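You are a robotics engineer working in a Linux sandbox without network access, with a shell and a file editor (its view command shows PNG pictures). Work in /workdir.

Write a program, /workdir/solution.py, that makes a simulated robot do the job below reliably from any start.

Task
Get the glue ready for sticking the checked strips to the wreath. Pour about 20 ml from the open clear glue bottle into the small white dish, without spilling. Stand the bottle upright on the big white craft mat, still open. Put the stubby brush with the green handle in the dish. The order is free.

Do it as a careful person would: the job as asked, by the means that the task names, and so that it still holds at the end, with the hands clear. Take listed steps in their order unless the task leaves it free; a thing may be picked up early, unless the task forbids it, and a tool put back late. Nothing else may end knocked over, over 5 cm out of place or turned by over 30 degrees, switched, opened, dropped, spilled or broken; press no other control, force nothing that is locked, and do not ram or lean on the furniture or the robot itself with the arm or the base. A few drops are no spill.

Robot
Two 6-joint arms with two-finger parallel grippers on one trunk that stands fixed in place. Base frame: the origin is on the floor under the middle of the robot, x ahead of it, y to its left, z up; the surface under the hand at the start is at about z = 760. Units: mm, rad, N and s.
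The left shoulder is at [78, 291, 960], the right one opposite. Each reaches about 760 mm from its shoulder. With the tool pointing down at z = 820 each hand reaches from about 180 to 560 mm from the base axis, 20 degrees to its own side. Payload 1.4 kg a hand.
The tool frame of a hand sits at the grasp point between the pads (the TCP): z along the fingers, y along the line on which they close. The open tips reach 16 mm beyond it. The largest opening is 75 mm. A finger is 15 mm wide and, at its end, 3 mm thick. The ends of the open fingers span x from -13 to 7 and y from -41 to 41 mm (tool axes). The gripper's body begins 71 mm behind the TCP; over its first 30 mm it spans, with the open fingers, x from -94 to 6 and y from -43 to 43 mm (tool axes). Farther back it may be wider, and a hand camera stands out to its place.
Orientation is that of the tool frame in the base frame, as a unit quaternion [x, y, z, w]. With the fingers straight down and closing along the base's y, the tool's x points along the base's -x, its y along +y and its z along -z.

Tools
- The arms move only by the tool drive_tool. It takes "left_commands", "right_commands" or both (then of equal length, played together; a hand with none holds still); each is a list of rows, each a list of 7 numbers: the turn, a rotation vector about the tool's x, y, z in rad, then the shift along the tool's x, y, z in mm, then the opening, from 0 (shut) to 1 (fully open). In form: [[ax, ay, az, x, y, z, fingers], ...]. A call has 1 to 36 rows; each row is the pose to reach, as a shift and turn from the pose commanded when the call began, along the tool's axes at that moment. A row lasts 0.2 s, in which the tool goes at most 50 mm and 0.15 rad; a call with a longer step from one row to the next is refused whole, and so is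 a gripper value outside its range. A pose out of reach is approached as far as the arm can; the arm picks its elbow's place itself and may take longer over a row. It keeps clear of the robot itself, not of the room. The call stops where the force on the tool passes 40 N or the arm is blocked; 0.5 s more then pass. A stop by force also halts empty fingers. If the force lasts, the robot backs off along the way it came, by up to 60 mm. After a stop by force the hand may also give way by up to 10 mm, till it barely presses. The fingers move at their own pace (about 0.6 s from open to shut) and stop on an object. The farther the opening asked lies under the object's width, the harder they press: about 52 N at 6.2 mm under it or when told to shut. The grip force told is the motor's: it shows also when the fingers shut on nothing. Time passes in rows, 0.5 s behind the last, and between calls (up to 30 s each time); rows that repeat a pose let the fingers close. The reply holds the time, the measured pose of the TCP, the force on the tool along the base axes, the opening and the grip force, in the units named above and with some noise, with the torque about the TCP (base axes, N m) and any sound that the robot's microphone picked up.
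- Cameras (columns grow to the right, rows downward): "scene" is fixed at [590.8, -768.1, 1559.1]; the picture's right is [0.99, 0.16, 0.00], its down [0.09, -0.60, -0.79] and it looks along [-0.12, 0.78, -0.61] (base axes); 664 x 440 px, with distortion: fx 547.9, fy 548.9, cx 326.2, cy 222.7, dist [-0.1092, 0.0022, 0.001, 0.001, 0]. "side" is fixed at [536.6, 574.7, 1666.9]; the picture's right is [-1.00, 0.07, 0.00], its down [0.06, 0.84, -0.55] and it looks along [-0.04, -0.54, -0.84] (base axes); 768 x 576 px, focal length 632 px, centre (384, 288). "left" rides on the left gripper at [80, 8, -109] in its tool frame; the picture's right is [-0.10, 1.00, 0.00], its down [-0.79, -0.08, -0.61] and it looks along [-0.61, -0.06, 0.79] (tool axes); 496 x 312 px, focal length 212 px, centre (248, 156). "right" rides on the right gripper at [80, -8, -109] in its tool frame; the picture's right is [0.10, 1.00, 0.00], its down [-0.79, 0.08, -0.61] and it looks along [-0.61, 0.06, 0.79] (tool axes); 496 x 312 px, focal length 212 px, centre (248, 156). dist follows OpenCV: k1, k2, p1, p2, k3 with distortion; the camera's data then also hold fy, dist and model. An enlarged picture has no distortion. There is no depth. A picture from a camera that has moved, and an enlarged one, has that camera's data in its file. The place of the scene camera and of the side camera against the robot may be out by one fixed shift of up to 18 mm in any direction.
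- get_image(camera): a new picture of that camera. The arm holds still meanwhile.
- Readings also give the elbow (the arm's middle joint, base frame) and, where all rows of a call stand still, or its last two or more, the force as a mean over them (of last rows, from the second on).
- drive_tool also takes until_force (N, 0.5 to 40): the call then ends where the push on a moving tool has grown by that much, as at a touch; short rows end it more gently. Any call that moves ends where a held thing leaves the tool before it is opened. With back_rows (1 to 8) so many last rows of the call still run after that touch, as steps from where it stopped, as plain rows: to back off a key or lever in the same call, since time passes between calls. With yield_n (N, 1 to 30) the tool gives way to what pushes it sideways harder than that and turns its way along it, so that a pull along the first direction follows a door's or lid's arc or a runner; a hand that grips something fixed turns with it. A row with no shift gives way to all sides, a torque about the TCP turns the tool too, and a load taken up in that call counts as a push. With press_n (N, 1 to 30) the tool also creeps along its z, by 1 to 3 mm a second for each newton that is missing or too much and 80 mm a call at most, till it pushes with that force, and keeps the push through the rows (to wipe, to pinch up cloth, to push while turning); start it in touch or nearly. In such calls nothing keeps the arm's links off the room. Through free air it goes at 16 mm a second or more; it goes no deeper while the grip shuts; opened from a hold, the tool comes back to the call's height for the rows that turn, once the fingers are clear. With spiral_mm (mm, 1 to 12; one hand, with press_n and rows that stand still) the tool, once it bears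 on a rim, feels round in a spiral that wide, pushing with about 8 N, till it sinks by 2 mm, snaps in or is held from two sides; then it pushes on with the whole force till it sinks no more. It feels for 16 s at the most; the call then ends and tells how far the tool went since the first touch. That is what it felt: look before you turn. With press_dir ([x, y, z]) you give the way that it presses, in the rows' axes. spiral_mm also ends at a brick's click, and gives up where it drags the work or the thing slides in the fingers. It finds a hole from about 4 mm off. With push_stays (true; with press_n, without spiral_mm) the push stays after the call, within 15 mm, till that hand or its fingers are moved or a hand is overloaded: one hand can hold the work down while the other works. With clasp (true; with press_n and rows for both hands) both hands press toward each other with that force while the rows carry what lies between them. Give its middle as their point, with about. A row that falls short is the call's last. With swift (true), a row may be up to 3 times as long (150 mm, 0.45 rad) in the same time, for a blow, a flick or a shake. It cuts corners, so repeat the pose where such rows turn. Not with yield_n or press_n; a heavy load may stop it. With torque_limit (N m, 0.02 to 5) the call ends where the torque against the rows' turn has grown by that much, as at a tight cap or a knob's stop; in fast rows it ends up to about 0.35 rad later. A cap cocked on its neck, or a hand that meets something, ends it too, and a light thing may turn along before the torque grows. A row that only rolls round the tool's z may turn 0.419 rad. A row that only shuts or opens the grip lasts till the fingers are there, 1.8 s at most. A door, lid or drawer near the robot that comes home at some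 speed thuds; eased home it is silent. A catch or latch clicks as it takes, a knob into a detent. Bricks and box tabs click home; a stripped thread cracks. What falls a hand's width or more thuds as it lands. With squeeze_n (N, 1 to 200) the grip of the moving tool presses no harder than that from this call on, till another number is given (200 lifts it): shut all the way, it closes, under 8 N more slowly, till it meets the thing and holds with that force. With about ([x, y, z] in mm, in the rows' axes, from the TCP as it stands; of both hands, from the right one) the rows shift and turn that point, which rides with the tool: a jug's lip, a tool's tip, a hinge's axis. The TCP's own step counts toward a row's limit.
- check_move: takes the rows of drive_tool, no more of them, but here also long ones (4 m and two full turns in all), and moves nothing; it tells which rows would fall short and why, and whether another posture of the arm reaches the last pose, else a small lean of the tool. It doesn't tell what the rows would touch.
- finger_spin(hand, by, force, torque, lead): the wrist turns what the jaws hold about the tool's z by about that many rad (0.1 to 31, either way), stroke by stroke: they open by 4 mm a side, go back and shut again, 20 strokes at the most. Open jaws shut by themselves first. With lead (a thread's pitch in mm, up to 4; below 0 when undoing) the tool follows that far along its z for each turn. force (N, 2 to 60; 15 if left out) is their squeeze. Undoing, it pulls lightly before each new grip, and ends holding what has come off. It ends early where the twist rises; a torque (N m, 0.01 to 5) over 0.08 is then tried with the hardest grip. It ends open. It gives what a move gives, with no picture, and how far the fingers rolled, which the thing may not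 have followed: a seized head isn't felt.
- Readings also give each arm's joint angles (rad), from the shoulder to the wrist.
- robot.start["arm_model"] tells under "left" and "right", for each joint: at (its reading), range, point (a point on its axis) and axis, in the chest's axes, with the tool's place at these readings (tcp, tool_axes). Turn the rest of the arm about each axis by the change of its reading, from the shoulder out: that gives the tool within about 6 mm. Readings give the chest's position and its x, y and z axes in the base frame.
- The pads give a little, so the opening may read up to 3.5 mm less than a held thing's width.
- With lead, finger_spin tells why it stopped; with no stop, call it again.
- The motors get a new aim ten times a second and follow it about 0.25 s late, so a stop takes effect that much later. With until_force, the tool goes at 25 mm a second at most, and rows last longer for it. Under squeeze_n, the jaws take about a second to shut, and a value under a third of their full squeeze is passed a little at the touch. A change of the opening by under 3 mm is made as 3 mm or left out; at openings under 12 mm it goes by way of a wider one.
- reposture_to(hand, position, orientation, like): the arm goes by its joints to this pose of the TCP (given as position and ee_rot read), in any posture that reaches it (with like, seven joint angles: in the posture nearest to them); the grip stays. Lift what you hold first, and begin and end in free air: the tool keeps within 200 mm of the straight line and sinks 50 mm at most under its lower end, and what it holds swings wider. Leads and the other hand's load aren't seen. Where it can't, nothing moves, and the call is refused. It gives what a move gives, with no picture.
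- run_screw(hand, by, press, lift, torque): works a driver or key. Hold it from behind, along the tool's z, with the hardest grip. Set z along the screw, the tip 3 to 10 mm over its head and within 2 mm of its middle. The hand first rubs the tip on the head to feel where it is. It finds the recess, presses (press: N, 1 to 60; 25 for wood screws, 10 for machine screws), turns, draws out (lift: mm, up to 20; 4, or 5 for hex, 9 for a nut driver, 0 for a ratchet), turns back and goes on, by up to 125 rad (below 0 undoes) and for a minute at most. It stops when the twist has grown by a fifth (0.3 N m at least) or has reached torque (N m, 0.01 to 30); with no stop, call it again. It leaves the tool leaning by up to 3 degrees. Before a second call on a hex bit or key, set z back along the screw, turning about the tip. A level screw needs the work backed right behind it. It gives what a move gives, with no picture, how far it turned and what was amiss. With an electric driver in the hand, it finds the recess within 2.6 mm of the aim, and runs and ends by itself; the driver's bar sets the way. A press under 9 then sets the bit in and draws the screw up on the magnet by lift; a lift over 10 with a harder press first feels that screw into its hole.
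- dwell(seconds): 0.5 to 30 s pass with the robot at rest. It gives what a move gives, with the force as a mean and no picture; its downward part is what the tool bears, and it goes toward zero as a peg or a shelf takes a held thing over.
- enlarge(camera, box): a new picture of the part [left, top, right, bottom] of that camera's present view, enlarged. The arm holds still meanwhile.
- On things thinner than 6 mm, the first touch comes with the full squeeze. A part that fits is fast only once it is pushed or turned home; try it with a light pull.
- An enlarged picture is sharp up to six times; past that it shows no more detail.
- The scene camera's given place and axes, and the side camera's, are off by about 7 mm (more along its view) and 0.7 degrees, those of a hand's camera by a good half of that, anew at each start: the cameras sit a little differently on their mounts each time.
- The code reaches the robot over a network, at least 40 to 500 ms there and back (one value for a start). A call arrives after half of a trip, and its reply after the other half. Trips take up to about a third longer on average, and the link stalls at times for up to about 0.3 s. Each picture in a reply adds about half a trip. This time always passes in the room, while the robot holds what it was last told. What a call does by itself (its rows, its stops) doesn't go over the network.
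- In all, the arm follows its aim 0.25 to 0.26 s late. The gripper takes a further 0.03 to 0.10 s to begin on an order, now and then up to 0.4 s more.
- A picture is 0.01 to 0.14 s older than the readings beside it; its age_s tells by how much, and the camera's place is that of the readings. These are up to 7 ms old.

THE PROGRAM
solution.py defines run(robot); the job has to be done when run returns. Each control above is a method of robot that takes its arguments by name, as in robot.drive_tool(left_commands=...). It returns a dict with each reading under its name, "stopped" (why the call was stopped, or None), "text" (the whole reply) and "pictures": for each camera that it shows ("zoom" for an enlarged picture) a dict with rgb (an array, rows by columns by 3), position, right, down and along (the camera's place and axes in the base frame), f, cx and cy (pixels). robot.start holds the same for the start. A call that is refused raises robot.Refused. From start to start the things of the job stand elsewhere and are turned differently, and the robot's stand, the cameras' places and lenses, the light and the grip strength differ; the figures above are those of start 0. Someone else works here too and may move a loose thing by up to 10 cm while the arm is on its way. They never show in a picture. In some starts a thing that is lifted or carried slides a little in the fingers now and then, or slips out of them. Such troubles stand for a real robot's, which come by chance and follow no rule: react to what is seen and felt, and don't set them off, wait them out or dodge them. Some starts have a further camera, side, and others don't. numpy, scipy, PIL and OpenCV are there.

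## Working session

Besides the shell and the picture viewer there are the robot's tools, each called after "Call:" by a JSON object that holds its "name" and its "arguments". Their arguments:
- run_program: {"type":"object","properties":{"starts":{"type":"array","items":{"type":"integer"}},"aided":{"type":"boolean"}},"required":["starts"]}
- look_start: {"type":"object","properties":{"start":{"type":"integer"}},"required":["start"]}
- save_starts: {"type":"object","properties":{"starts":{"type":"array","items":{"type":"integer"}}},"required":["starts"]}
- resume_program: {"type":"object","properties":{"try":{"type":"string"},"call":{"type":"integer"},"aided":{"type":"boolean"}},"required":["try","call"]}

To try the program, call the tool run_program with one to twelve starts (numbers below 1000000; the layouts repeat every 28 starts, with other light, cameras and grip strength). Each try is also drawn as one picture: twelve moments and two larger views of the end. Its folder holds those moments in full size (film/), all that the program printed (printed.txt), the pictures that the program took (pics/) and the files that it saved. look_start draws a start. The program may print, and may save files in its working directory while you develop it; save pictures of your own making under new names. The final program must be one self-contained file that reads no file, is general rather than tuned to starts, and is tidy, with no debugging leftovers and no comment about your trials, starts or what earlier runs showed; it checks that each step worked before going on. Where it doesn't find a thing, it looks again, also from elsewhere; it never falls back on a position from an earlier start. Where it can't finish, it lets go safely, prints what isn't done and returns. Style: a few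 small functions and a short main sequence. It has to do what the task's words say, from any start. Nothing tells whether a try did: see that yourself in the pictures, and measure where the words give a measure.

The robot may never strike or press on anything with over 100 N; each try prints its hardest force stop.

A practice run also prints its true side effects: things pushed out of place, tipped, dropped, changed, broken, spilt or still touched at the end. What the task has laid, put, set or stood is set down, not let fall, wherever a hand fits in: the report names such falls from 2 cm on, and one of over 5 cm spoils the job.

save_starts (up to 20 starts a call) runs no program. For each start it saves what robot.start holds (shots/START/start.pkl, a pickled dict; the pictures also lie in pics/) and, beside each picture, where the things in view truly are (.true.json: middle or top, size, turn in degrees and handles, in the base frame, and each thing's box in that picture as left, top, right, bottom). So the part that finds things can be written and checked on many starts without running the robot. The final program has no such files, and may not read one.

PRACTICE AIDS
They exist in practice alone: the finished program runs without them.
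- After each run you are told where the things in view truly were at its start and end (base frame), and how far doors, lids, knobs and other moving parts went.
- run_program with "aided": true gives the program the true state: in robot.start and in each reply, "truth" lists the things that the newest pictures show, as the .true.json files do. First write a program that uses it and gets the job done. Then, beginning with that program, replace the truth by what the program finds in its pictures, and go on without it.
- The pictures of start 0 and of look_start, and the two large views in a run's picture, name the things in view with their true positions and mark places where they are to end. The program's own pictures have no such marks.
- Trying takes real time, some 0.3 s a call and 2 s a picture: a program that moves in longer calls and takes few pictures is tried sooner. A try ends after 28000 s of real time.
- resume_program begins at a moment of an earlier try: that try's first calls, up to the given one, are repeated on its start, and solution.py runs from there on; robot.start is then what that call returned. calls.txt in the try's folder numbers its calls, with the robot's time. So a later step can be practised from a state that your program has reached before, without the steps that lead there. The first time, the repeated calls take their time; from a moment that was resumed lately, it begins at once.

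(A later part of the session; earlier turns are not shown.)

Call:
{"name": "run_program", "arguments": {"starts": [3,9,18,4], "aided": true}}

```text
start 3: the program ran to its end; ended at 504 s after 191 calls; force stops 0; side effects: stencil brush tipped; picture: runs/011_start3/film.png
truly, at the start (base frame, mm): tacky glue bottle middle [730.0, -48.0, 818.0], turned -96.0 degrees; glue dish middle [438.0, -5.0, 775.0], turned -127.0 degrees; craft mat middle [764.0, 273.0, 761.0], turned -45.0 degrees; stubby brush middle [579.0, -220.0, 767.0], turned 18.0 degrees; third clamp jaw middle [363.0, 270.0, 765.0], turned to -0.0 degrees (shut 0.0, open 34.0); spring clamp middle [377.0, 268.0, 765.0], turned 67.0 degrees; spring clamp middle [420.0, 235.0, 765.0], turned 21.0 degrees; fourth clamp jaw middle [411.0, 246.0, 765.0], turned to -0.0 degrees (shut 0.0, open 34.0); spring clamp middle [452.0, 175.0, 765.0], turned -30.0 degrees; spring clamp middle [342.0, 312.0, 765.0], turned 33.0 degrees; second clamp jaw middle [331.0, 321.0, 765.0], turned to -0.0 degrees (shut 0.0, open 34.0); fifth clamp jaw middle [455.0, 189.0, 765.0], turned to -0.0 degrees (shut 0.0, open 34.0); spring clamp middle [305.0, 345.0, 765.0], turned 55.0 degrees; first clamp jaw middle [292.0, 350.0, 765.0], turned to -0.0 degrees (shut 0.0, open 34.0)
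truly, at the end (base frame, mm): tacky glue bottle middle [541.0, 355.0, 820.0], turned -105.0 degrees; glue dish middle [438.0, -5.0, 775.0], turned -127.0 degrees; craft mat middle [764.0, 273.0, 761.0], turned -45.0 degrees; stubby brush middle [573.0, -216.0, 775.0], turned -7.0 degrees; wire wreath ring middle [247.0, 502.0, 767.0], turned -33.0 degrees; fabric strip middle [196.0, 744.0, 762.0], its own corners [[41.0, 566.0, 762.0], [394.0, 872.0, 760.0], [371.0, 907.0, 760.0], [13.0, 595.0, 765.0]], 100% lying open; first clamp jaw middle [292.0, 350.0, 765.0], turned to -0.0 degrees (shut 0.0, open 34.0); stringy fabric strip middle [274.0, 715.0, 762.0], its own corners [[107.0, 550.0, 760.0], [483.0, 831.0, 763.0], [460.0, 865.0, 761.0], [77.0, 579.0, 765.0]], 100% lying open; spring clamp middle [305.0, 345.0, 765.0], turned 55.0 degrees; fabric strip middle [174.0, 822.0, 762.0], its own corners [[24.0, 638.0, 762.0], [361.0, 967.0, 760.0], [333.0, 999.0, 760.0], [-5.0, 668.0, 760.0]], 100% lying open; second clamp jaw middle [331.0, 321.0, 765.0], turned to -0.0 degrees (shut 0.0, open 34.0); spring clamp middle [342.0, 312.0, 765.0], turned 33.0 degrees
truly, parts that move: third clamp jaw turns from 0 (shut) to 34 (open) degrees: -0 at the start, -0 to -0 on the way, -0 at the end; fourth clamp jaw turns from 0 (shut) to 34 (open) degrees: -0 at the start, -0 to -0 on the way, -0 at the end; second clamp jaw turns from 0 (shut) to 34 (open) degrees: -0 at the start, -0 to -0 on the way, -0 at the end; fifth clamp jaw turns from 0 (shut) to 34 (open) degrees: -0 at the start, -0 to -0 on the way, -0 at the end; first clamp jaw turns from 0 (shut) to 34 (open) degrees: -0 at the start, -0 to -0 on the way, -0 at the end; glue stick slides from 0 (shut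) to 60 (open) mm: 0 at the start, 0 to 0 on the way, 0 at the end; glue gun trigger turns from 0 (shut) to 17 (open) degrees: -0 at the start, -0 to -0 on the way, -0 at the end; glue gun switch slides from 0 (shut) to 6 (open) mm: -0 at the start, -0 to -0 on the way, -0 at the end
sh[438.  -5. 775.]/-127/0 brush[ 573. -216.  775.]/-7/90
   > find_brush 0.71 [ 561.6 -214.9  760. ] lean[0. 0.] yaw-4
   > locate dish 0.99 [450.7  -6.3 760. ] lean[0. 0.] yaw0 rel[ 0.7 -6.3  0. ]
   > locate bottle 0.74 [544.4 351.3 760. ] lean[0. 0.] yaw0 rel[ 94.4 351.3   0. ]
  179 get_image side bottle[541. 355. 820.]/-105/0 dish[438.  -5. 775.]/-127/0 brush[ 573. -216.  775.]/-7/90
   > find_brush 0.64 [ 556.4 -202.5  760. ] lean[0. 0.] yaw-7
   > locate dish 1.26 [436.6   3.3 760. ] lean[0. 0.] yaw0 rel[-13.4   3.3   0. ]
   > locate bottle 0.79 [537.  370.1 760. ] lean[0. 0.] yaw0 rel[ 87.  370.1   0. ]
  180 t483 l 11r [ 245.9  540.9 1072.1] F [-1.7 -2.  -2. ] w 75.1 err [-9.5 -5.3 17.7] 4.6deg
  181 get_image left bottle[541. 355. 820.]/-105/0 dish[438.  -5. 775.]/-127/0 brush[ 573. -216.  775.]/-7/90
   > find_brush 0.00 None
   > locate dish 0.59 [696.7 301.4 760. ] lean[0. 0.] yaw0 rel[246.7 301.4   0. ]
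   > locate bottle 0.64 [525.5 374.6 760. ] lean[0. 0.] yaw0 rel[ 75.5 374.6   0. ]
  182 t488 l  8r [ 367.5  358.7 1067.6] F [-5.4 -0.3 -5.8] w 75.1 err [-0.6 -3.7 13.2] 4.9deg
  183 get_image left bottle[541. 355. 820.]/-105/0 dish[438.  -5. 775.]/-127/0 brush[ 573. -216.  775.]/-7/90
   > find_brush 0.00 None
   > locate dish 1.12 [438.1  24.  760. ] lean[0. 0.] yaw0 rel[-11.9  24.    0. ]
   > locate bottle 0.46 [514.4 366.9 760. ] lean[0. 0.] yaw0 rel[ 64.4 366.9   0. ]
  184 t494 l  8r [ 330.   152.6 1056.5] F [-1.4  2.3 -2.3] w 75.1 err [-5.8  3.3  2.1] 4.9deg
  185 get_image left bottle[541. 355. 820.]/-105/0 dish[438.  -5. 775.]/-127/0 brush[ 573. -216.  775.]/-7/90
   > find_brush 0.00 None
   > locate dish 1.18 [445.5   7.7 760. ] lean[0. 0.] yaw0 rel[-4.5  7.7  0. ]
   > locate bottle 0.63 [548.2 366.4 760. ] lean[0. 0.] yaw0 rel[ 98.2 366.4   0. ]
  186 t503 l 24r [  4.1 515.3 944. ] F [-0.1  2.1  0.9] w 75.1 err [ 16.    4.9 -33.2] 4.7deg
put_brush: the left arm was held up
Not done: put brush
  187 get_image scene bottle[541. 355. 820.]/-105/0 dish[438.  -5. 775.]/-127/0 brush[ 573. -216.  775.]/-7/90
  188 enlarge side bottle[541. 355. 820.]/-105/0 dish[438.  -5. 775.]/-127/0 brush[ 573. -216.  775.]/-7/90
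  189 enlarge scene bottle[541. 355. 820.]/-105/0 dish[438.  -5. 775.]/-127/0 brush[ 573. -216.  775.]/-7/90
  190 enlarge side bottle[541. 355. 820.]/-105/0 dish[438.  -5. 775.]/-127/0 brush[ 573. -216.  775.]/-7/90
  191 enlarge scene bottle[541. 355. 820.]/-105/0 dish[438.  -5. 775.]/-127/0 brush[ 573. -216.  775.]/-7/90

start 9: the program ran to its end; ended at 231 s after 108 calls; force stops 0; side effects: none; picture: runs/011_start9/film.png
truly, at the start (base frame, mm): tacky glue bottle middle [429.0, 190.0, 818.0], turned 32.0 degrees; glue dish middle [211.0, 163.0, 775.0], turned 33.0 degrees; craft mat middle [446.0, 520.0, 761.0], turned -45.0 degrees; stubby brush middle [338.0, 49.0, 767.0], turned -70.0 degrees; near fabric edge middle [363.0, 564.0, 771.0], its own corners [[344.0, 560.0, 764.0], [445.0, 390.0, 763.0], [478.0, 414.0, 765.0], [372.0, 575.0, 772.0]], 67% lying open; fifth clamp jaw middle [137.0, 436.0, 765.0], turned to -0.0 degrees (shut 0.0, open 34.0); glue bottle cap middle [375.0, -21.0, 779.0], turned -45.0 degrees; spring clamp middle [133.0, 423.0, 765.0], turned -30.0 degrees; check fabric middle [411.0, 581.0, 774.0], its own corners [[373.0, 575.0, 772.0], [478.0, 415.0, 767.0], [521.0, 414.0, 771.0], [427.0, 590.0, 779.0]], 48% lying open; thread tangle middle [500.0, 494.0, 764.0]; far fabric edge middle [454.0, 584.0, 773.0], its own corners [[427.0, 590.0, 780.0], [522.0, 415.0, 772.0], [547.0, 432.0, 766.0], [462.0, 593.0, 763.0]], 47% lying open; spring clamp middle [101.0, 483.0, 765.0], turned 21.0 degrees; loose thread middle [522.0, 506.0, 763.0]; fourth clamp jaw middle [93.0, 494.0, 765.0], turned to -0.0 degrees (shut 0.0, open 34.0); spring clamp middle [58.0, 516.0, 765.0], turned 67.0 degrees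; third clamp jaw middle [45.0, 518.0, 765.0], turned to -0.0 degrees (shut 0.0, open 34.0)
truly, at the end (base frame, mm): tacky glue bottle middle [243.0, 554.0, 820.0], turned -151.0 degrees; glue dish middle [179.0, 186.0, 775.0], turned 35.0 degrees; craft mat middle [446.0, 524.0, 761.0], turned -45.0 degrees; stubby brush middle [186.0, 187.0, 784.0], turned 7.0 degrees; spring clamp middle [23.0, 559.0, 765.0], turned 33.0 degrees; second clamp jaw middle [13.0, 569.0, 765.0], turned to -0.0 degrees (shut 0.0, open 34.0); spring clamp middle [-13.0, 593.0, 765.0], turned 55.0 degrees; third clamp jaw middle [45.0, 518.0, 765.0], turned to -0.0 degrees (shut 0.0, open 34.0); first clamp jaw middle [-26.0, 597.0, 765.0], turned to -0.0 degrees (shut 0.0, open 34.0); spring clamp middle [58.0, 516.0, 765.0], turned 67.0 degrees; fourth clamp jaw middle [93.0, 494.0, 765.0], turned to -0.0 degrees (shut 0.0, open 34.0); spring clamp middle [101.0, 483.0, 765.0], turned 21.0 degrees; fifth clamp jaw middle [137.0, 436.0, 765.0], turned to -0.0 degrees (shut 0.0, open 34.0); spring clamp middle [133.0, 423.0, 765.0], turned -30.0 degrees; wire wreath ring middle [-71.0, 750.0, 767.0], turned -33.0 degrees; near fabric edge middle [363.0, 568.0, 771.0], its own corners [[345.0, 564.0, 764.0], [444.0, 394.0, 763.0], [477.0, 417.0, 765.0], [373.0, 579.0, 772.0]], 67% lying open
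truly, parts that move: fifth clamp jaw turns from 0 (shut) to 34 (open) degrees: -0 at the start, -0 to -0 on the way, -0 at the end; fourth clamp jaw turns from 0 (shut) to 34 (open) degrees: -0 at the start, -0 to -0 on the way, -0 at the end; third clamp jaw turns from 0 (shut) to 34 (open) degrees: -0 at the start, -0 to -0 on the way, -0 at the end; second clamp jaw turns from 0 (shut) to 34 (open) degrees: -0 at the start, -0 to -0 on the way, -0 at the end; first clamp jaw turns from 0 (shut) to 34 (open) degrees: -0 at the start, -0 to -0 on the way, -0 at the end; glue stick slides from 0 (shut) to 60 (open) mm: 0 at the start, 0 to 0 on the way, 0 at the end; glue gun trigger turns from 0 (shut) to 17 (open) degrees: -0 at the start, -0 to -0 on the way, -0 at the end; glue gun switch slides from 0 (shut) to 6 (open) mm: -0 at the start, -0 to -0 on the way, -0 at the end
3.3   6. ]
   > offset [-4.  14.8  4.2]
   89 t202 l 14r [190.5 174.1 888.1] F [-0.2 -0.2  0.3] w 28.2 err [ 1.1  1.9 -0.5] 1.9deg
   90 get_image left bottle[243. 554. 820.]/-151/0 dish[211. 163. 775.]/33/0 brush[201. 167. 861.]/-1/33
   > locate dish 0.58 [242.7 174.4 757.2] lean[-2.8 -0.4] yaw-0 rel[28.4  2.2 -7.1]
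   > offset [23.  16.8 -2.9]
   > hover dish left 0  ease [44.4  8.9]
   91 t204 l  4r [214.6 173.8 847.7] F [-2.3 -0.9  0.6] w 28.2 err [-1.8 -0.4  1.2] 1.4deg
   92 get_image left bottle[243. 554. 820.]/-151/0 dish[211. 163. 775.]/33/0 brush[226. 167. 821.]/-1/33
   > locate dish 0.72 [221.8 179.9 735.1] lean[-2.1 -3.5] yaw-0 rel[-19.5   5.7 -22.1]
   > offset [  2.5  20.8 -25. ]
   93 t207 l  9r [201.9 174.7 805.4] F [0.3 0.6 5.1] w 28.2 err [ 6.  -3.5  4. ] 1.1deg
   94 t209 l  4r [203.  172.8 797.5] F [ 5.1 -0.9 13.2] w 28.5 err [ 7.1 -5.4  6.1] 2.5deg
   95 t210 l  3r [203.6 173.6 793.2] F [ 2.8 -1.4 18.2] w 28.5 err [ 7.7 -4.6  1.8] 3.9deg
   96 t211 l  3r [195.5 176.5 787.4] F [ 3.1 -2.5 14.2] w 28.5 err [-0.4 -1.7 -4. ] 4.4deg
   97 t212 l  2r [195.4 177.1 787.4] F [ 4.2 -3.2 10.5] w 28.5 err [-0.5 -1.1 -4. ] 4.3deg
   98 t218 l  1r [193.3 179.9 791.1] F [ 4.5 -2.6 15.1] w 45.6 err [-2.1  2.8  3.7] 3.4deg
   99 t220 l  5r [173.  194.3 809.3] F [ 0.8  0.1 -3.6] w 50.4 err [-20.3  14.4 -11.8] 1.6deg
  100 t222 l  8r [173.6 192.8 919.8] F [-0.9  1.9 -2.9] w 50.4 err [ 0.6 -1.5  0.5] 1.6deg
  101 get_image left bottle[243. 554. 820.]/-151/0 dish[179. 186. 775.]/35/0 brush[186. 187. 784.]/7/22
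   > locate dish 0.34 [210.2 206.1 707.3] lean[-1.1 -0.1] yaw-0 rel[-10.5  27.9 -27.7]
put_brush: the dish is not where it was seen
Not done: put brush
  102 t224 l  7r [182.5 190.2 991.7] F [-0.6 -1.  -3.1] w 50.4 left hand out of reach, approached as far as the arm can: row 4 (row 4: joint 4 at its end (1 is at the should err [ -6.8  -2.6 -61.2] 1.4deg
  103 t229 l 20r [ -7.3 511.9 977.1] F [-0.6  1.5  2. ] w 50.4 err [ 4.6  1.5 -0.1] 0.7deg
  104 get_image scene bottle[243. 554. 820.]/-151/0 dish[179. 186. 775.]/35/0 brush[186. 187. 784.]/7/22
  105 enlarge side bottle[243. 554. 820.]/-151/0 dish[179. 186. 775.]/35/0 brush[186. 187. 784.]/7/22
  106 enlarge scene bottle[243. 554. 820.]/-151/0 dish[179. 186. 775.]/35/0 brush[186. 187. 784.]/7/22
  107 enlarge side bottle[243. 554. 820.]/-151/0 dish[179. 186. 775.]/35/0 brush[186. 187. 784.]/7/22
  108 enlarge scene bottle[243. 554. 820.]/-151/0 dish[179. 186. 775.]/35/0 brush[186. 187. 784.]/7/22

start 18: the program ran to its end; ended at 432 s after 152 calls; force stops 0; side effects: none; picture: runs/011_start18/film.png
truly, at the start (base frame, mm): tacky glue bottle middle [149.0, -473.0, 818.0], turned 161.0 degrees; glue dish middle [348.0, -180.0, 775.0], turned 140.0 degrees; craft mat middle [591.0, -517.0, 761.0], turned -135.0 degrees; stubby brush middle [221.0, -410.0, 767.0], turned -160.0 degrees; glue bottle cap middle [50.0, -445.0, 779.0], turned -135.0 degrees; spring clamp middle [494.0, -204.0, 765.0], turned -120.0 degrees; fifth clamp jaw middle [507.0, -208.0, 765.0], turned to -0.0 degrees (shut 0.0, open 34.0); spring clamp middle [554.0, -172.0, 765.0], turned -69.0 degrees; fourth clamp jaw middle [565.0, -164.0, 765.0], turned to -0.0 degrees (shut 0.0, open 34.0); glue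 stick middle [159.0, -652.0, 774.0], slid to 0.0 (shut 0.0, open 60.0); clear ruler middle [337.0, -686.0, 763.0], turned -130.0 degrees; spring clamp middle [587.0, -129.0, 765.0], turned -23.0 degrees; near fabric edge middle [635.0, -433.0, 771.0], its own corners [[631.0, -415.0, 764.0], [461.0, -516.0, 763.0], [485.0, -548.0, 765.0], [646.0, -443.0, 772.0]], 67% lying open; third clamp jaw middle [588.0, -115.0, 765.0], turned to -0.0 degrees (shut 0.0, open 34.0); thread tangle middle [565.0, -571.0, 764.0]
truly, at the end (base frame, mm): tacky glue bottle middle [360.0, -582.0, 820.0], turned 11.0 degrees; glue dish middle [349.0, -182.0, 775.0], turned 140.0 degrees; craft mat middle [591.0, -517.0, 761.0], turned -135.0 degrees; stubby brush middle [348.0, -174.0, 785.0], turned -90.0 degrees; glue bottle cap middle [50.0, -445.0, 779.0], turned -135.0 degrees; glue stick middle [159.0, -652.0, 774.0], slid to 0.0 (shut 0.0, open 60.0); glue gun switch middle [140.0, -743.0, 789.0], slid to -0.0 (shut 0.0, open 6.0); glue gun middle [215.0, -756.0, 774.0], turned -39.0 degrees; glue gun trigger middle [205.0, -737.0, 774.0], turned to -0.0 degrees (shut 0.0, open 17.0); sponge middle [-152.0, -873.0, 776.0]; clear ruler middle [337.0, -686.0, 763.0], turned -130.0 degrees
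truly, parts that move: fifth clamp jaw turns from 0 (shut) to 34 (open) degrees: -0 at the start, -0 to -0 on the way, -0 at the end; fourth clamp jaw turns from 0 (shut) to 34 (open) degrees: -0 at the start, -0 to -0 on the way, -0 at the end; glue stick slides from 0 (shut) to 60 (open) mm: 0 at the start, 0 to 0 on the way, 0 at the end; third clamp jaw turns from 0 (shut) to 34 (open) degrees: -0 at the start, -0 to -0 on the way, -0 at the end; glue gun switch slides from 0 (shut) to 6 (open) mm: -0 at the start, -0 to -0 on the way, -0 at the end; glue gun trigger turns from 0 (shut) to 17 (open) degrees: -0 at the start, -0 to -0 on the way, -0 at the end; second clamp jaw turns from 0 (shut) to 34 (open) degrees: -0 at the start, -0 to -0 on the way, -0 at the end; first clamp jaw turns from 0 (shut) to 34 (open) degrees: -0 at the start, -0 to -0 on the way, -0 at the end
136 get_image right bottle[ 360. -582.  820.]/11/0 dish[ 349. -182.  775.]/140/0 brush[ 348. -174.  785.]/-90/28
   > find_brush 0.00 None
   > locate dish 0.49 [ 354.  -595.4  760. ] lean[0. 0.] yaw0 rel[ -96.  -595.4    0. ]
   > locate bottle 0.90 [ 350.6 -578.5  760. ] lean[0. 0.] yaw0 rel[ -99.4 -578.5    0. ]
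  137 t391 r  8r [ 337.3 -150.3 1053.9] F [ 0.4 -1.4 -2. ] w 49.6 err [ 1.5 -1.  -0.5] 0.9deg
  138 get_image right bottle[ 360. -582.  820.]/11/0 dish[ 349. -182.  775.]/140/0 brush[ 348. -174.  785.]/-90/28
   > find_brush 0.00 None
   > locate dish 0.75 [266.2 503.4 760. ] lean[0. 0.] yaw0 rel[-183.8  503.4    0. ]
   > locate bottle 0.43 [674.4 -43.6 760. ] lean[0. 0.] yaw0 rel[224.4 -43.6   0. ]
  139 t400 r 24r [ -13.1 -506.6  974.6] F [-1.1 -3.2  2.4] w 49.6 err [-1.2  3.8 -2.6] 0.5deg
  140 t406 r 23r [ 235.6 -468.2  948.3] F [-0.5 -0.3  2. ] w 49.6 err [-1.1  0.   4.5] 1.0deg
  141 t412 r 22r [ 308.2 -164.5  914.7] F [ 1.2 -0.8  0.7] w 49.6 err [1.  2.4 1.6] 1.4deg
  142 get_image right bottle[ 360. -582.  820.]/11/0 dish[ 349. -182.  775.]/140/0 brush[ 348. -174.  785.]/-90/28
   > find_brush 0.82 [ 351.2 -156.6  760. ] lean[0. 0.] yaw-89
   > offset [42.  13.1  0. ]
  143 t418 r 21r [ 291.4 -177.3  930.3] F [-4.4 -2.7 -1.4] w 49.6 err [-0.7 -1.9 -1.5] 0.9deg
  144 t423 r 20r [ 352.9 -148.6  915.3] F [-4.3 -3.1 -0.8] w 49.6 err [1.9 0.7 2.5] 0.7deg
  145 get_image right bottle[ 360. -582.  820.]/11/0 dish[ 349. -182.  775.]/140/0 brush[ 348. -174.  785.]/-90/28
   > find_brush 0.38 [ 343.8 -164.7  760. ] lean[0. 0.] yaw-93
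put_brush: the brush is not where it was seen
Not done: put brush
  146 t425 r  7r [ 354.4 -148.  1019.9] F [2.4 1.7 2.6] w 49.6 right hand out of reach, approached as far as the arm can: row 6 (row 6: joint 4 at its end (1 is at the shoul err [  1.6  -5.1 -30.2] 0.6deg
  147 t430 r 20r [ -12.4 -509.2  975.9] F [-0.6 -5.   2. ] w 49.6 err [-0.5  1.2 -1.3] 0.4deg
  148 get_image scene bottle[ 360. -582.  820.]/11/0 dish[ 349. -182.  775.]/140/0 brush[ 348. -174.  785.]/-90/28
  149 enlarge side bottle[ 360. -582.  820.]/11/0 dish[ 349. -182.  775.]/140/0 brush[ 348. -174.  785.]/-90/28
  150 enlarge scene bottle[ 360. -582.  820.]/11/0 dish[ 349. -182.  775.]/140/0 brush[ 348. -174.  785.]/-90/28
  151 enlarge side bottle[ 360. -582.  820.]/11/0 dish[ 349. -182.  775.]/140/0 brush[ 348. -174.  785.]/-90/28
  152 enlarge scene bottle[ 360. -582.  820.]/11/0 dish[ 349. -182.  775.]/140/0 brush[ 348. -174.  785.]/-90/28

start 4: the program ran to its end; ended at 390 s after 150 calls; force stops 0; side effects: none; picture: runs/011_start4/film.png
truly, at the start (base frame, mm): tacky glue bottle middle [358.0, -217.0, 818.0], turned -30.0 degrees; glue dish middle [425.0, 6.0, 775.0], turned 156.0 degrees; craft mat middle [733.0, 52.0, 761.0], turned -90.0 degrees; stubby brush middle [203.0, -148.0, 767.0], turned -94.0 degrees; glue bottle cap middle [300.0, -280.0, 779.0], turned -90.0 degrees; spring clamp middle [443.0, 205.0, 765.0], turned -75.0 degrees; glue stick middle [523.0, -348.0, 774.0], slid to 0.0 (shut 0.0, open 60.0); fifth clamp jaw middle [455.0, 212.0, 765.0], turned to -0.0 degrees (shut 0.0, open 34.0); spring clamp middle [463.0, 270.0, 765.0], turned -24.0 degrees; fourth clamp jaw middle [465.0, 283.0, 765.0], turned to -0.0 degrees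 (shut 0.0, open 34.0); glue gun middle [636.0, -382.0, 774.0], turned 6.0 degrees; spring clamp middle [456.0, 323.0, 765.0], turned 22.0 degrees; third clamp jaw middle [448.0, 334.0, 765.0], turned to -0.0 degrees (shut 0.0, open 34.0); glue gun trigger middle [616.0, -377.0, 774.0], turned to -0.0 degrees (shut 0.0, open 17.0); clear ruler middle [673.0, -247.0, 763.0], turned -85.0 degrees; spring clamp middle [462.0, 379.0, 765.0], turned -12.0 degrees
truly, at the end (base frame, mm): tacky glue bottle middle [607.0, -139.0, 820.0], turned -7.0 degrees; glue dish middle [428.0, 8.0, 775.0], turned 164.0 degrees; craft mat middle [733.0, 52.0, 761.0], turned -90.0 degrees; stubby brush middle [423.0, 0.0, 785.0], turned 51.0 degrees; glue bottle cap middle [300.0, -280.0, 779.0], turned -90.0 degrees
truly, parts that move: glue stick slides from 0 (shut) to 60 (open) mm: 0 at the start, 0 to 0 on the way, 0 at the end; fifth clamp jaw turns from 0 (shut) to 34 (open) degrees: -0 at the start, -0 to -0 on the way, -0 at the end; fourth clamp jaw turns from 0 (shut) to 34 (open) degrees: -0 at the start, -0 to -0 on the way, -0 at the end; third clamp jaw turns from 0 (shut) to 34 (open) degrees: -0 at the start, -0 to -0 on the way, -0 at the end; glue gun trigger turns from 0 (shut) to 17 (open) degrees: -0 at the start, -0 to -0 on the way, -0 at the end; second clamp jaw turns from 0 (shut) to 34 (open) degrees: -0 at the start, -0 to -0 on the way, -0 at the end; glue gun switch slides from 0 (shut) to 6 (open) mm: -0 at the start, -0 to -0 on the way, -0 at the end; first clamp jaw turns from 0 (shut) to 34 (open) degrees: -0 at the start, -0 to -0 on the way, -0 at the end
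18r [411.    5.8 911.3] F [-5.7  4.  -2.2] w 28.6 err [ 4.2  0.8 12.2] 0.6deg
  130 t354 l 17r [405.7   4.9 909.5] F [-1.5  0.3 -0.7] w 28.6 err [-0.6 -0.3 -0.4] 0.5deg
  131 t358 l 17r [403.9 -27.8 915.5] F [-7.9  5.6 -3.3] w 28.6 err [0.1 1.1 1.1] 0.7deg
  132 get_image left bottle[ 607. -139.  820.]/-7/0 dish[423.  -3. 775.]/163/0 brush[417. -13. 880.]/42/59
   > locate dish 1.04 [419.8 -13.7 768.3] lean[-0.6 -1.1] yaw-0 rel[  4.6   0.3 -24.1]
   > offset [ 7.8 -2.2  8.3]
   > hover dish left 7  ease [30.2  9.5]
  133 t361 l  5r [408.8 -32.3 859.3] F [ 3.6 -1.9  1.2] w 28.6 err [ 0.7 -3.2  4. ] 1.0deg
  134 get_image left bottle[ 607. -139.  820.]/-7/0 dish[423.  -3. 775.]/163/0 brush[422. -17. 823.]/42/59
   > locate dish 1.06 [418.9 -13.  763.9] lean[-0.1  0.3] yaw0 rel[-0.6  1.3 -4.4]
   > offset [ 7.2 -0.7  3.9]
  135 t364 l  6r [407.8 -30.7 830.8] F [ 3.2 -2.7  2.5] w 28.6 err [ 0.4 -3.   2.9] 1.2deg
  136 t366 l  4r [405.6 -36.5 824.1] F [ 1.9 -1.2  3.9] w 28.2 err [-1.8 -8.8  6.2] 3.2deg
  137 t367 l  3r [406.5 -33.1 818.8] F [ 3.5 -4.5  5.3] w 28.1 err [-0.9 -5.4  0.9] 3.7deg
  138 t368 l  2r [408.9 -21.1 812.4] F [ 1.3 -1.2  1.8] w 28.2 err [ 1.5  6.6 -5.5] 2.9deg
  139 t370 l  3r [406.8 -21.5 812.2] F [-5.2  4.2  0.7] w 28.2 err [-0.6  6.2 -5.7] 2.3deg
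  140 t372 l  1r [407.6 -21.2 812.1] F [ 1.2 -0.9  0.4] w 50.2 err [ 0.8  0.3 -0.1] 2.5deg
  141 t374 l  6r [403.6 -16.  828.2] F [ 1.6 -0.6 -1.9] w 50.2 err [ -4.    5.2 -13.9] 1.3deg
  142 t376 l  8r [413.4 -20.2 950.9] F [-12.6   8.2  -4.8] w 50.2 err [ 9.8 -4.2 12.7] 3.2deg
  143 get_image left bottle[ 607. -139.  820.]/-7/0 dish[428.   8. 775.]/164/0 brush[423.   0. 785.]/51/29
   > locate dish 0.50 [401.1 -16.6 753.1] lean[-1.5 -1.2] yaw-0 rel[-17.8  -3.8 -10.8]
   > offset [-11.3  -5.1  -6.9]
  144 t382 l 21r [346.  523.7 998.5] F [3.  4.1 2.5] w 50.2 err [ -2.7   4.3 -11.7] 1.4deg
  145 t387 l 20r [-11.9 513.9 980.2] F [0.  1.2 1.4] w 50.2 err [-0.   3.5  3. ] 1.3deg
  146 get_image scene bottle[ 607. -139.  820.]/-7/0 dish[428.   8. 775.]/164/0 brush[423.   0. 785.]/51/29
  147 enlarge side bottle[ 607. -139.  820.]/-7/0 dish[428.   8. 775.]/164/0 brush[423.   0. 785.]/51/29
  148 enlarge scene bottle[ 607. -139.  820.]/-7/0 dish[428.   8. 775.]/164/0 brush[423.   0. 785.]/51/29
  149 enlarge side bottle[ 607. -139.  820.]/-7/0 dish[428.   8. 775.]/164/0 brush[423.   0. 785.]/51/29
  150 enlarge scene bottle[ 607. -139.  820.]/-7/0 dish[428.   8. 775.]/164/0 brush[423.   0. 785.]/51/29
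```

```bash
cd /workdir && ls && ls runs && wc -l src/*.py dev.py && cat mk.sh && cat src/a_geometry.py
```

```text
arm.py
dbg.py
dev.py
dv.py
ed.py
exp1.py
exp2.py
exp3.py
feat0.py
geo.py
grip_view.py
kin0.py
lib1.py
mk.sh
ov.py
pics
pnp.py
prof.py
runs
see.py
sheet.py
shots
sol.py
solution.py
src
start0
survey.py
survey2.py
t1.py
t2.py
t3.py
t4.py
t5.py
t6.py
t7.py
t8.py
t9.py
tk.py
truth.py
u1.py
u2.py
u3.py
u4.py
v
003_start0
004_start2
005_start0
006_start0
007_start20
008_start20
009_start9
010_start20
011_start18
011_start3
011_start4
011_start9
  126 src/a_geometry.py
  209 src/b_vision.py
  232 src/c_arm.py
  250 src/d_steps.py
   46 src/e_main.py
   65 dev.py
  928 total
#!/bin/bash
cd /workdir; cat src/[a-e]_*.py > sol.py; cat sol.py dev.py > solution.py
"""Pours 20 ml of glue into the dish, stands the bottle on the mat and puts the brush in the dish.

Lengths are in mm. A pose is a 4 x 4 frame, and a hold is the tool's frame within a thing's frame.
"""
import cv2
import numpy as np
from numpy.linalg import inv, norm
from scipy import ndimage, optimize
from scipy.spatial.transform import Rotation

X, Y, Z = np.eye(3)
TABLE = 760.
PORTION = 20.
BOTTLE_RADIUS, BOTTLE_HEIGHT = 22.5, 116.
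DISH_RADIUS, DISH_HEIGHT = 37.3, 28.5
MAT_SIZE = np.array([638., 429.])
CLUTTER_HEIGHT, CAP_HEIGHT = 28., 38.

SHOULDERS = {'left': np.array([60., 300, 960]), 'right': np.array([60., -300, 960])}
UPPER_ARM, FOREARM, WRIST, ELBOW_OFFSET = 264., 252.2, 74., .2402
JOINT_RANGE = np.array([[-2.5, -1.536, .035, -1.536, -1.536, -2.059], [2.5, 2.059, 3.054, 1.536, 1.536, 2.059]])
CROSSBAR_MIDDLE, CROSSBAR_HALF = np.array([50., 0, 822]), np.array([120., 425, 28])
WIDE_OPEN = 75.


class Trouble(Exception):
    """A step did not work."""


# ---------------------------------------------------------------- frames and kinematics

def at(position):
    """Frames that only shift."""
    frame = np.tile(np.eye(4), np.shape(position)[:-1] + (1, 1))
    frame[..., :3, 3] = position
    return frame


def turn(axis, degrees):
    """Frames that only turn."""
    frame = np.tile(np.eye(4), (np.size(degrees), 1, 1))
    frame[:, :3, :3] = Rotation.from_rotvec(np.outer(np.radians(degrees), axis)).as_matrix()
    return frame.reshape(np.shape(degrees) + (4, 4))


def origin(frame):
    return frame[..., :3, 3]


def carry(frame, points):
    """Points of a frame in the coordinates that the frame is given in."""
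    return points @ np.swapaxes(frame[..., :3, :3], -1, -2) + origin(frame)[..., None, :]


def bearing(angle):
    return np.stack([np.cos(angle), np.sin(angle), np.zeros_like(angle)], -1)


def mesh(*axes):
    """Every combination of the values, one to a row."""
    return np.stack(np.meshgrid(*axes, indexing='ij'), -1).reshape(-1, len(axes))


def inverse(side, tool):
    """Joint angles for tool poses, and the play left to the limits (mm of reach, 0.01 rad of a joint)."""
    x, y, z = (tool[..., :3, k] for k in range(3))
    hand = origin(tool) - 166.3 * z - 44 * x - SHOULDERS[side]
    yaw = np.arctan2(hand[..., 1], hand[..., 0])
    out = bearing(yaw)
    swing = np.arcsin(np.clip(z[..., 1] * out[..., 0] - z[..., 0] * out[..., 1], -1, 1))
    dip = (np.arctan2(-z[..., 2], (z * out).sum(-1)) + 2) % (2 * np.pi) - 2
    ahead = norm(hand[..., :2], axis=-1) - 20 - WRIST * np.cos(dip)
    above = hand[..., 2] + WRIST * np.sin(dip)
    span = np.hypot(ahead, above)
    bend = np.arccos(np.clip((span ** 2 - UPPER_ARM ** 2 - FOREARM ** 2) / (2 * UPPER_ARM * FOREARM), -1, 1))
    lift = np.arctan2(ahead, above) - np.arctan2(FOREARM * np.sin(bend), UPPER_ARM + FOREARM * np.cos(bend))
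    under = -np.sin(dip)[..., None] * out - np.cos(dip)[..., None] * Z
    roll = np.arctan2(-(y * under).sum(-1), (x * under).sum(-1))
    elbow = bend + ELBOW_OFFSET
    joints = np.stack([yaw, lift, elbow, dip + np.pi / 2 - lift - elbow, swing, roll], -1)
    play = 100 * np.minimum(joints - JOINT_RANGE[0], JOINT_RANGE[1] - joints).min(-1)
    return joints, np.minimum(play, UPPER_ARM + FOREARM - span)


def forward(side, joints):
    """Tool poses for joint angles, and the middles of six balls round the elbow, forearm and wrist."""
    yaw, lift, bend, flex, swing, roll = np.moveaxis(joints, -1, 0)
    out = bearing(yaw)

    def link(lean):
        return np.sin(lean)[..., None] * out + np.cos(lean)[..., None] * Z

    elbow = SHOULDERS[side] + 20 * out + UPPER_ARM * link(lift)
    wrist = elbow + FOREARM * link(lift + bend - ELBOW_OFFSET)
    lean = lift + bend + flex
    hand = wrist + WRIST * link(lean)
    tool = (at(hand) @ turn(Z, np.degrees(yaw)) @ turn(Y, np.degrees(lean)) @ turn(X, -np.degrees(swing))
            @ turn(Z, np.degrees(roll)) @ at([44, 0, 166.3]))
    forearm = [wrist + share * (elbow - wrist) for share in (0, .3, .65, 1)]
    return tool, np.stack([hand, hand + 58 * link(lean - np.pi / 2), *forearm], -2)


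def hand_balls(opening):
    """Rows of x, y, z and radius that fill the hand, the four at the fingertips first."""
    finger = np.array([[-3, 3, 10, 7], [-5, 8, -12, 13], [-8, 13, -45, 17], [-35, 10, -40, 16],
                       [-65, 9, -52, 13], [-90, 9, -52, 12]]) + [0, opening / 2, 0, 0]
    half = np.vstack([finger, [[-15, 26, -80, 22], [-72, 26, -80, 22]]])
    middle = [[-44, 0, -115, 34], [25, 0, -113, 12], [55, 0, -113, 12], [88, 0, -118, 24]]
    return np.vstack([np.hstack([half, half * [1, -1, 1, 1]]).reshape(-1, 4), middle])


def between(start, goal):
    """Close-set poses along the straight way."""
    share = np.linspace(0, 1, 200)
    twist = Rotation.from_matrix(start[:3, :3].T @ goal[:3, :3]).as_rotvec()
    return at(share[:, None] * (origin(goal) - origin(start))) @ start @ turn(twist, np.degrees(share))


def paced(path, stride):
    """Thins close-set poses to steps of at most this many mm, with a radian counting as 350."""
    steps = inv(path[:-1]) @ path[1:]
    length = np.cumsum(np.maximum(norm(origin(steps), axis=1), 350 * Rotation.from_matrix(steps[:, :3, :3]).magnitude()))
    marks = np.linspace(0, length[-1], int(length[-1] / stride) + 2)[1:]
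    return path[1:][np.searchsorted(length, marks - 1e-9)]
```

```bash
cd /workdir && cat src/b_vision.py
```

```text
# ---------------------------------------------------------------- pictures

CELL = 2.
GROUND = mesh(np.arange(-100, 1100, CELL), np.arange(-1000, 1000, CELL), [TABLE]).reshape(600, 1000, 3)


def blur(image, sigma):
    return cv2.GaussianBlur(image, (0, 0), sigma)


def project(picture, points):
    """Column and row of points in a picture."""
    rays = points - picture['position']
    depth = np.maximum(rays @ picture['along'], 1)
    x, y = rays @ picture['right'] / depth, rays @ picture['down'] / depth
    k1, k2 = picture.get('dist', (0, 0))[:2]
    square = np.minimum(x * x + y * y, 2)
    bulge = 1 + k1 * square + k2 * square ** 2
    return np.stack([picture['cx'] - .5 + picture['f'] * x * bulge,
                     picture['cy'] - .5 + picture.get('fy', picture['f']) * y * bulge], -1)


def sample(image, pixels):
    """The image's values at pixels given as column and row; not a number outside it."""
    count = pixels.size // 2
    block = np.resize(pixels.astype(np.float32), (count // 1024 + 1, 1024, 2))
    values = cv2.remap(image, block, None, cv2.INTER_LINEAR, borderValue=(np.nan,) * 4)
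    return values.reshape(-1, *image.shape[2:])[:count].reshape(pixels.shape[:-1] + image.shape[2:])


def shades(picture, sigma=.7):
    """Lightness, greenness and warmth as logarithms, so that light and colour cast only add a constant."""
    red, green, blue = np.moveaxis(np.log(blur(picture['rgb'].astype(np.float32), sigma) + 12), -1, 0)
    return np.dstack([(red + green + blue) / 3, green - (red + blue) / 2, red - blue])


def edges(picture, sigma):
    """Edge directions as doubled angles, scaled so that faint edges count nearly as much as strong ones."""
    light, green, _ = cv2.split(shades(picture, max(.6, sigma / 2)))
    slopes = [cv2.Sobel(layer, cv2.CV_32F, 1, 0) + 1j * cv2.Sobel(layer, cv2.CV_32F, 0, 1)
              for layer in (light / 8, blur(green, sigma) * 3 / 8)]
    doubled, energy = sum(s * s for s in slopes), sum(np.abs(s) ** 2 for s in slopes)
    scale = np.sqrt(blur(energy, sigma) * blur(energy, 3 * sigma)) + (.012 / max(1, sigma / 1.2)) ** 2
    return blur(np.dstack([doubled.real, doubled.imag]), sigma) / scale[..., None]


def arc(radius, height, span, count):
    """Radius, height and angle from the viewer of points on a level arc, as the outlines give them."""
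    return radius, height, np.radians(span) * (2 * np.arange(count) + 1 - count) / count


def dish_outline(away, above):
    return [arc(DISH_RADIUS, DISH_HEIGHT, 180, 36)]


def neck_outline(away, above):
    return [arc(BOTTLE_RADIUS, 82, 180, 24), arc(10.2, BOTTLE_HEIGHT, 180, 24)]


def bottle_outline(away, above):
    """Shoulder, sides, top of the label, foot and mouth, seen from so far away and above."""
    behind = np.radians(np.linspace(100, 260, 17))
    lean, leans = np.arctan2(21 - away * np.cos(behind), above - 90), [.22, .26, .32, .7, .8]
    shoulder = np.interp(lean, leans, [22.5, 19.6, 18.6, 18, 12]), np.interp(lean, leans, [82, 94, 97, 98, 104.5]), behind
    graze = np.arccos(BOTTLE_RADIUS / np.maximum(away, 23))
    sides = BOTTLE_RADIUS, np.repeat(np.linspace(8, 80, 7), 2), graze * np.tile([-1, 1], 7)
    return [shoulder, sides, arc(22.6, 64.5, 85, 14), arc(21.5, 1.5, 70, 6), arc(10.2, BOTTLE_HEIGHT, 180, 10)]


def likeness(picture, field, outline, frames):
    """How well a round thing's outline lies on the picture's edges, for each of its frames."""
    eye = np.einsum('nji,nj->ni', frames[:, :3, :3], picture['position'] - origin(frames))
    away = norm(eye[:, :2], axis=1, keepdims=True)
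    radius, height, angle = np.concatenate([np.broadcast_arrays(*part, away)[:3] for part in outline(away, eye[:, 2:])], -1)
    angle = angle + np.arctan2(eye[:, 1:2], eye[:, :1])
    pixels, further = (project(picture, carry(frames, radius[..., None] * bearing(angle + step) + height[..., None] * Z))
                       for step in (0, .002))
    along = np.exp(2j * np.angle((further - pixels) @ [1, 1j]))
    match = -(sample(field, pixels) * np.stack([along.real, along.imag], -1)).sum(-1)
    return np.nansum(match, 1) / np.maximum(np.isfinite(match).sum(1), .6 * match.shape[1])


def locate(picture, outline, guess, reach, lean=0.):
    """The best frame of a round thing within reach (x, y, z) and lean (degrees) of the guess, and its likeness."""
    scale = picture['f'] / norm(origin(guess) + 50 * Z - picture['position'])
    shifts = mesh(*[4 * np.arange(-(half // 4), half // 4 + 1) for half in reach])
    field = edges(picture, max(1, 1.6 * scale))
    scores = [likeness(picture, field, outline, guess @ at(part)) for part in np.array_split(shifts, len(shifts) // 4000 + 1)]
    spread = np.array([3, 3, 3 * (reach[2] > 0), lean, lean])
    middle = at(np.concatenate([np.ravel(part[1]) for part in outline(200., 200.)]).mean() * Z)
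    start = guess @ at(shifts[np.concatenate(scores).argmax()]) @ middle

    def frame(step):
        x, y, z, roll, pitch = step * spread
        return start @ at([x, y, z]) @ turn(roll * X + pitch * Y, 1) @ inv(middle)

    def misfit(step):
        return .01 * step[3:] @ step[3:] - likeness(picture, field, outline, frame(step)[None])[0]

    step = np.zeros(5)
    for sigma in max(1, 1.2 * scale), max(1, .5 * scale):
        field = edges(picture, sigma)
        simplex = step + np.eye(6, 5) / 2
        step = optimize.minimize(misfit, step, method='Nelder-Mead', tol=.02, options={'initial_simplex': simplex}).x
    return frame(step), -misfit(step)


def top_view(picture, height):
    """The shades over GROUND at this height above it: zero for bare table, and -2 out of sight."""
    view = sample(shades(picture), project(picture, GROUND + height * Z))
    light, green = view[..., 0], ndimage.uniform_filter(np.nan_to_num(view[..., 1]), 7)
    near = (np.abs(GROUND[..., :2] - [450, 0]) < [250, 450]).all(-1) & np.isfinite(light)
    near = near if near.any() else np.isfinite(light)
    lit = near & (light > np.percentile(light[near], 90) - .6)
    bare = lit & (green < np.percentile(green[lit], 40))
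    return cv2.split(np.nan_to_num(view - np.median(view[bare], axis=0), nan=-2))


def look_up(chart, points):
    """The values of a chart over GROUND under the points."""
    cells = np.clip((points[..., :2] - GROUND[0, 0, :2]) / CELL + .5, 0, np.array(chart.shape) - 1).astype(int)
    return chart[cells[..., 0], cells[..., 1]]


def distance_from(mask):
    return CELL * np.minimum(cv2.distanceTransform((~mask).astype(np.uint8), cv2.DIST_L2, 5), 500)


def find_clutter(picture):
    """Where anything but smooth table or mat is seen, or nothing at all."""
    light, green, warm = top_view(picture, 2)
    rough = blur(np.abs(light - blur(light, 3)), 3)
    plain = (light > -1) & (np.abs(blur(green, 2)) < .09) & (np.abs(blur(warm, 2)) < .16)
    return ~plain | (rough > .012 + 2 * np.median(rough[plain]))


def find_caps(picture):
    """Where small white things stand on the table."""
    light, green, warm = top_view(picture, 10)
    white = blur(np.where(light > -.7, np.clip(green, -.01, .045), np.float32(.045)), 2.5)
    ring = np.abs(np.hypot(*np.ogrid[-16:17, -16:17]) - 15) < .5
    around = (cv2.dilate(white, ring.astype(np.uint8)) + 2 * cv2.filter2D(white, -1, ring / ring.sum())) / 3
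    return (white - around > .02) & (blur(light, 2) > -.5) & (blur(np.abs(warm), 2) < .12)


def find_mat(picture):
    """The mat's frame, with x along its length, and how well a pale oblong of its size fits there."""
    light, green, warm = top_view(picture, 2)
    green = blur(green, 2)
    plain = (light > -.6) & (np.abs(warm) < .25) & (np.abs(green) < .09)
    pale = np.where(plain, np.clip((green - .022) / .012, -1, 1), np.float32(0))[::2, ::2]
    ahead = np.float32((norm(GROUND[..., :2], axis=-1) < 900) & (GROUND[..., 0] > 400))[::2, ::2]
    size = (MAT_SIZE / 4).astype(int)
    best = 0, None
    for angle in range(0, 180, 2):
        warp = cv2.getRotationMatrix2D((250, 150), angle, 1) + [[0, 0, 0], [0, 0, 100]]
        turned = cv2.warpAffine(pale, warp, (500, 500))
        inner, whole, outer = (cv2.boxFilter(turned, -1, (size + rim).tolist(), normalize=False) for rim in (-16, 0, 16))
        fits = whole + 3 * (2 * whole - inner - outer)
        _, fit, _, cell = cv2.minMaxLoc(fits * cv2.warpAffine(ahead, warp, (500, 500)))
        column, row = (cv2.invertAffineTransform(warp) @ [*cell, 1]).round().astype(int)
        if fit > best[0]:
            best = fit, at(GROUND[2 * row, 2 * column]) @ turn(Z, 90 - angle)
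    return best[1], best[0] / size.prod()


def find_brush(picture, height=0.):
    """The brush's frame (under its handle, x toward the bristles) and how well teal and straw fit there."""
    _, green, warm = top_view(picture, height + 7)
    blobs, _ = ndimage.label((green > .13) & (warm < -.8 * green) & (warm > -2.4 * green))
    straw = GROUND[(warm > .06) & (warm + green > .19) & (warm < 3.5 * green)]
    best = None, 0
    for blob in np.flatnonzero(np.abs(np.bincount(blobs.ravel()) * CELL ** 2 - 1300) < 900):
        handle = GROUND[blobs == blob].mean(0)
        near = straw[np.abs(norm(straw - handle, axis=1) - 41) < 18] - handle
        gaps = norm(near - 39 * bearing(np.radians(np.arange(0, 360, 5)))[:, None], axis=-1)
        votes = ((gaps < 15).sum(1) - ((gaps > 24) & (gaps < 34)).sum(1) / 2) * CELL ** 2 / 700
        if votes.max() > best[1]:
            x, y, _ = near[gaps[votes.argmax()] < 24].mean(0)
            best = at(handle + height * Z) @ turn(Z, np.degrees(np.arctan2(y, x))), votes.max()
    return best


def find_bottle(picture):
    return locate(picture, bottle_outline, at([450, 0, TABLE]), (380, 600, 0))


def find_dish(picture):
    return locate(picture, dish_outline, at([450, 0, TABLE]), (380, 600, 0))


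FINDERS = {'bottle': (find_bottle, .5), 'dish': (find_dish, .8), 'mat': (find_mat, .5), 'brush': (find_brush, .4)}


def gauge(picture, dish):
    """How much whiter the dish's floor is than its wall, and the ml it holds if glue covers that floor."""
    way = np.arange(-20, 22, .25)
    depth = np.maximum(way, 0)
    radius = 23 + np.minimum(way, 0) + .52 * depth
    sight = origin(dish) - picture['position']
    spokes = bearing(np.arctan2(sight[1], sight[0]) + np.radians(np.arange(-80, 81, 2)))[:, None]
    points = carry(dish, radius[:, None] * spokes + (4.5 + depth[:, None]) * Z)
    white = sample(shades(picture), project(picture, points)) @ [1, 0, -3]
    steps = np.nan_to_num(white[:, :-12] - white[:, 12:])
    shore = np.median(way[6 + steps.argmax(1)][np.isfinite(white[:, -1])])
    volumes = np.cumsum(np.pi * radius ** 2 * np.gradient(depth)) / 1000
    return np.nanmean(white[:, way < -2]) - np.nanmedian(white[:, way > 17]), np.interp(shore, way, volumes)
```

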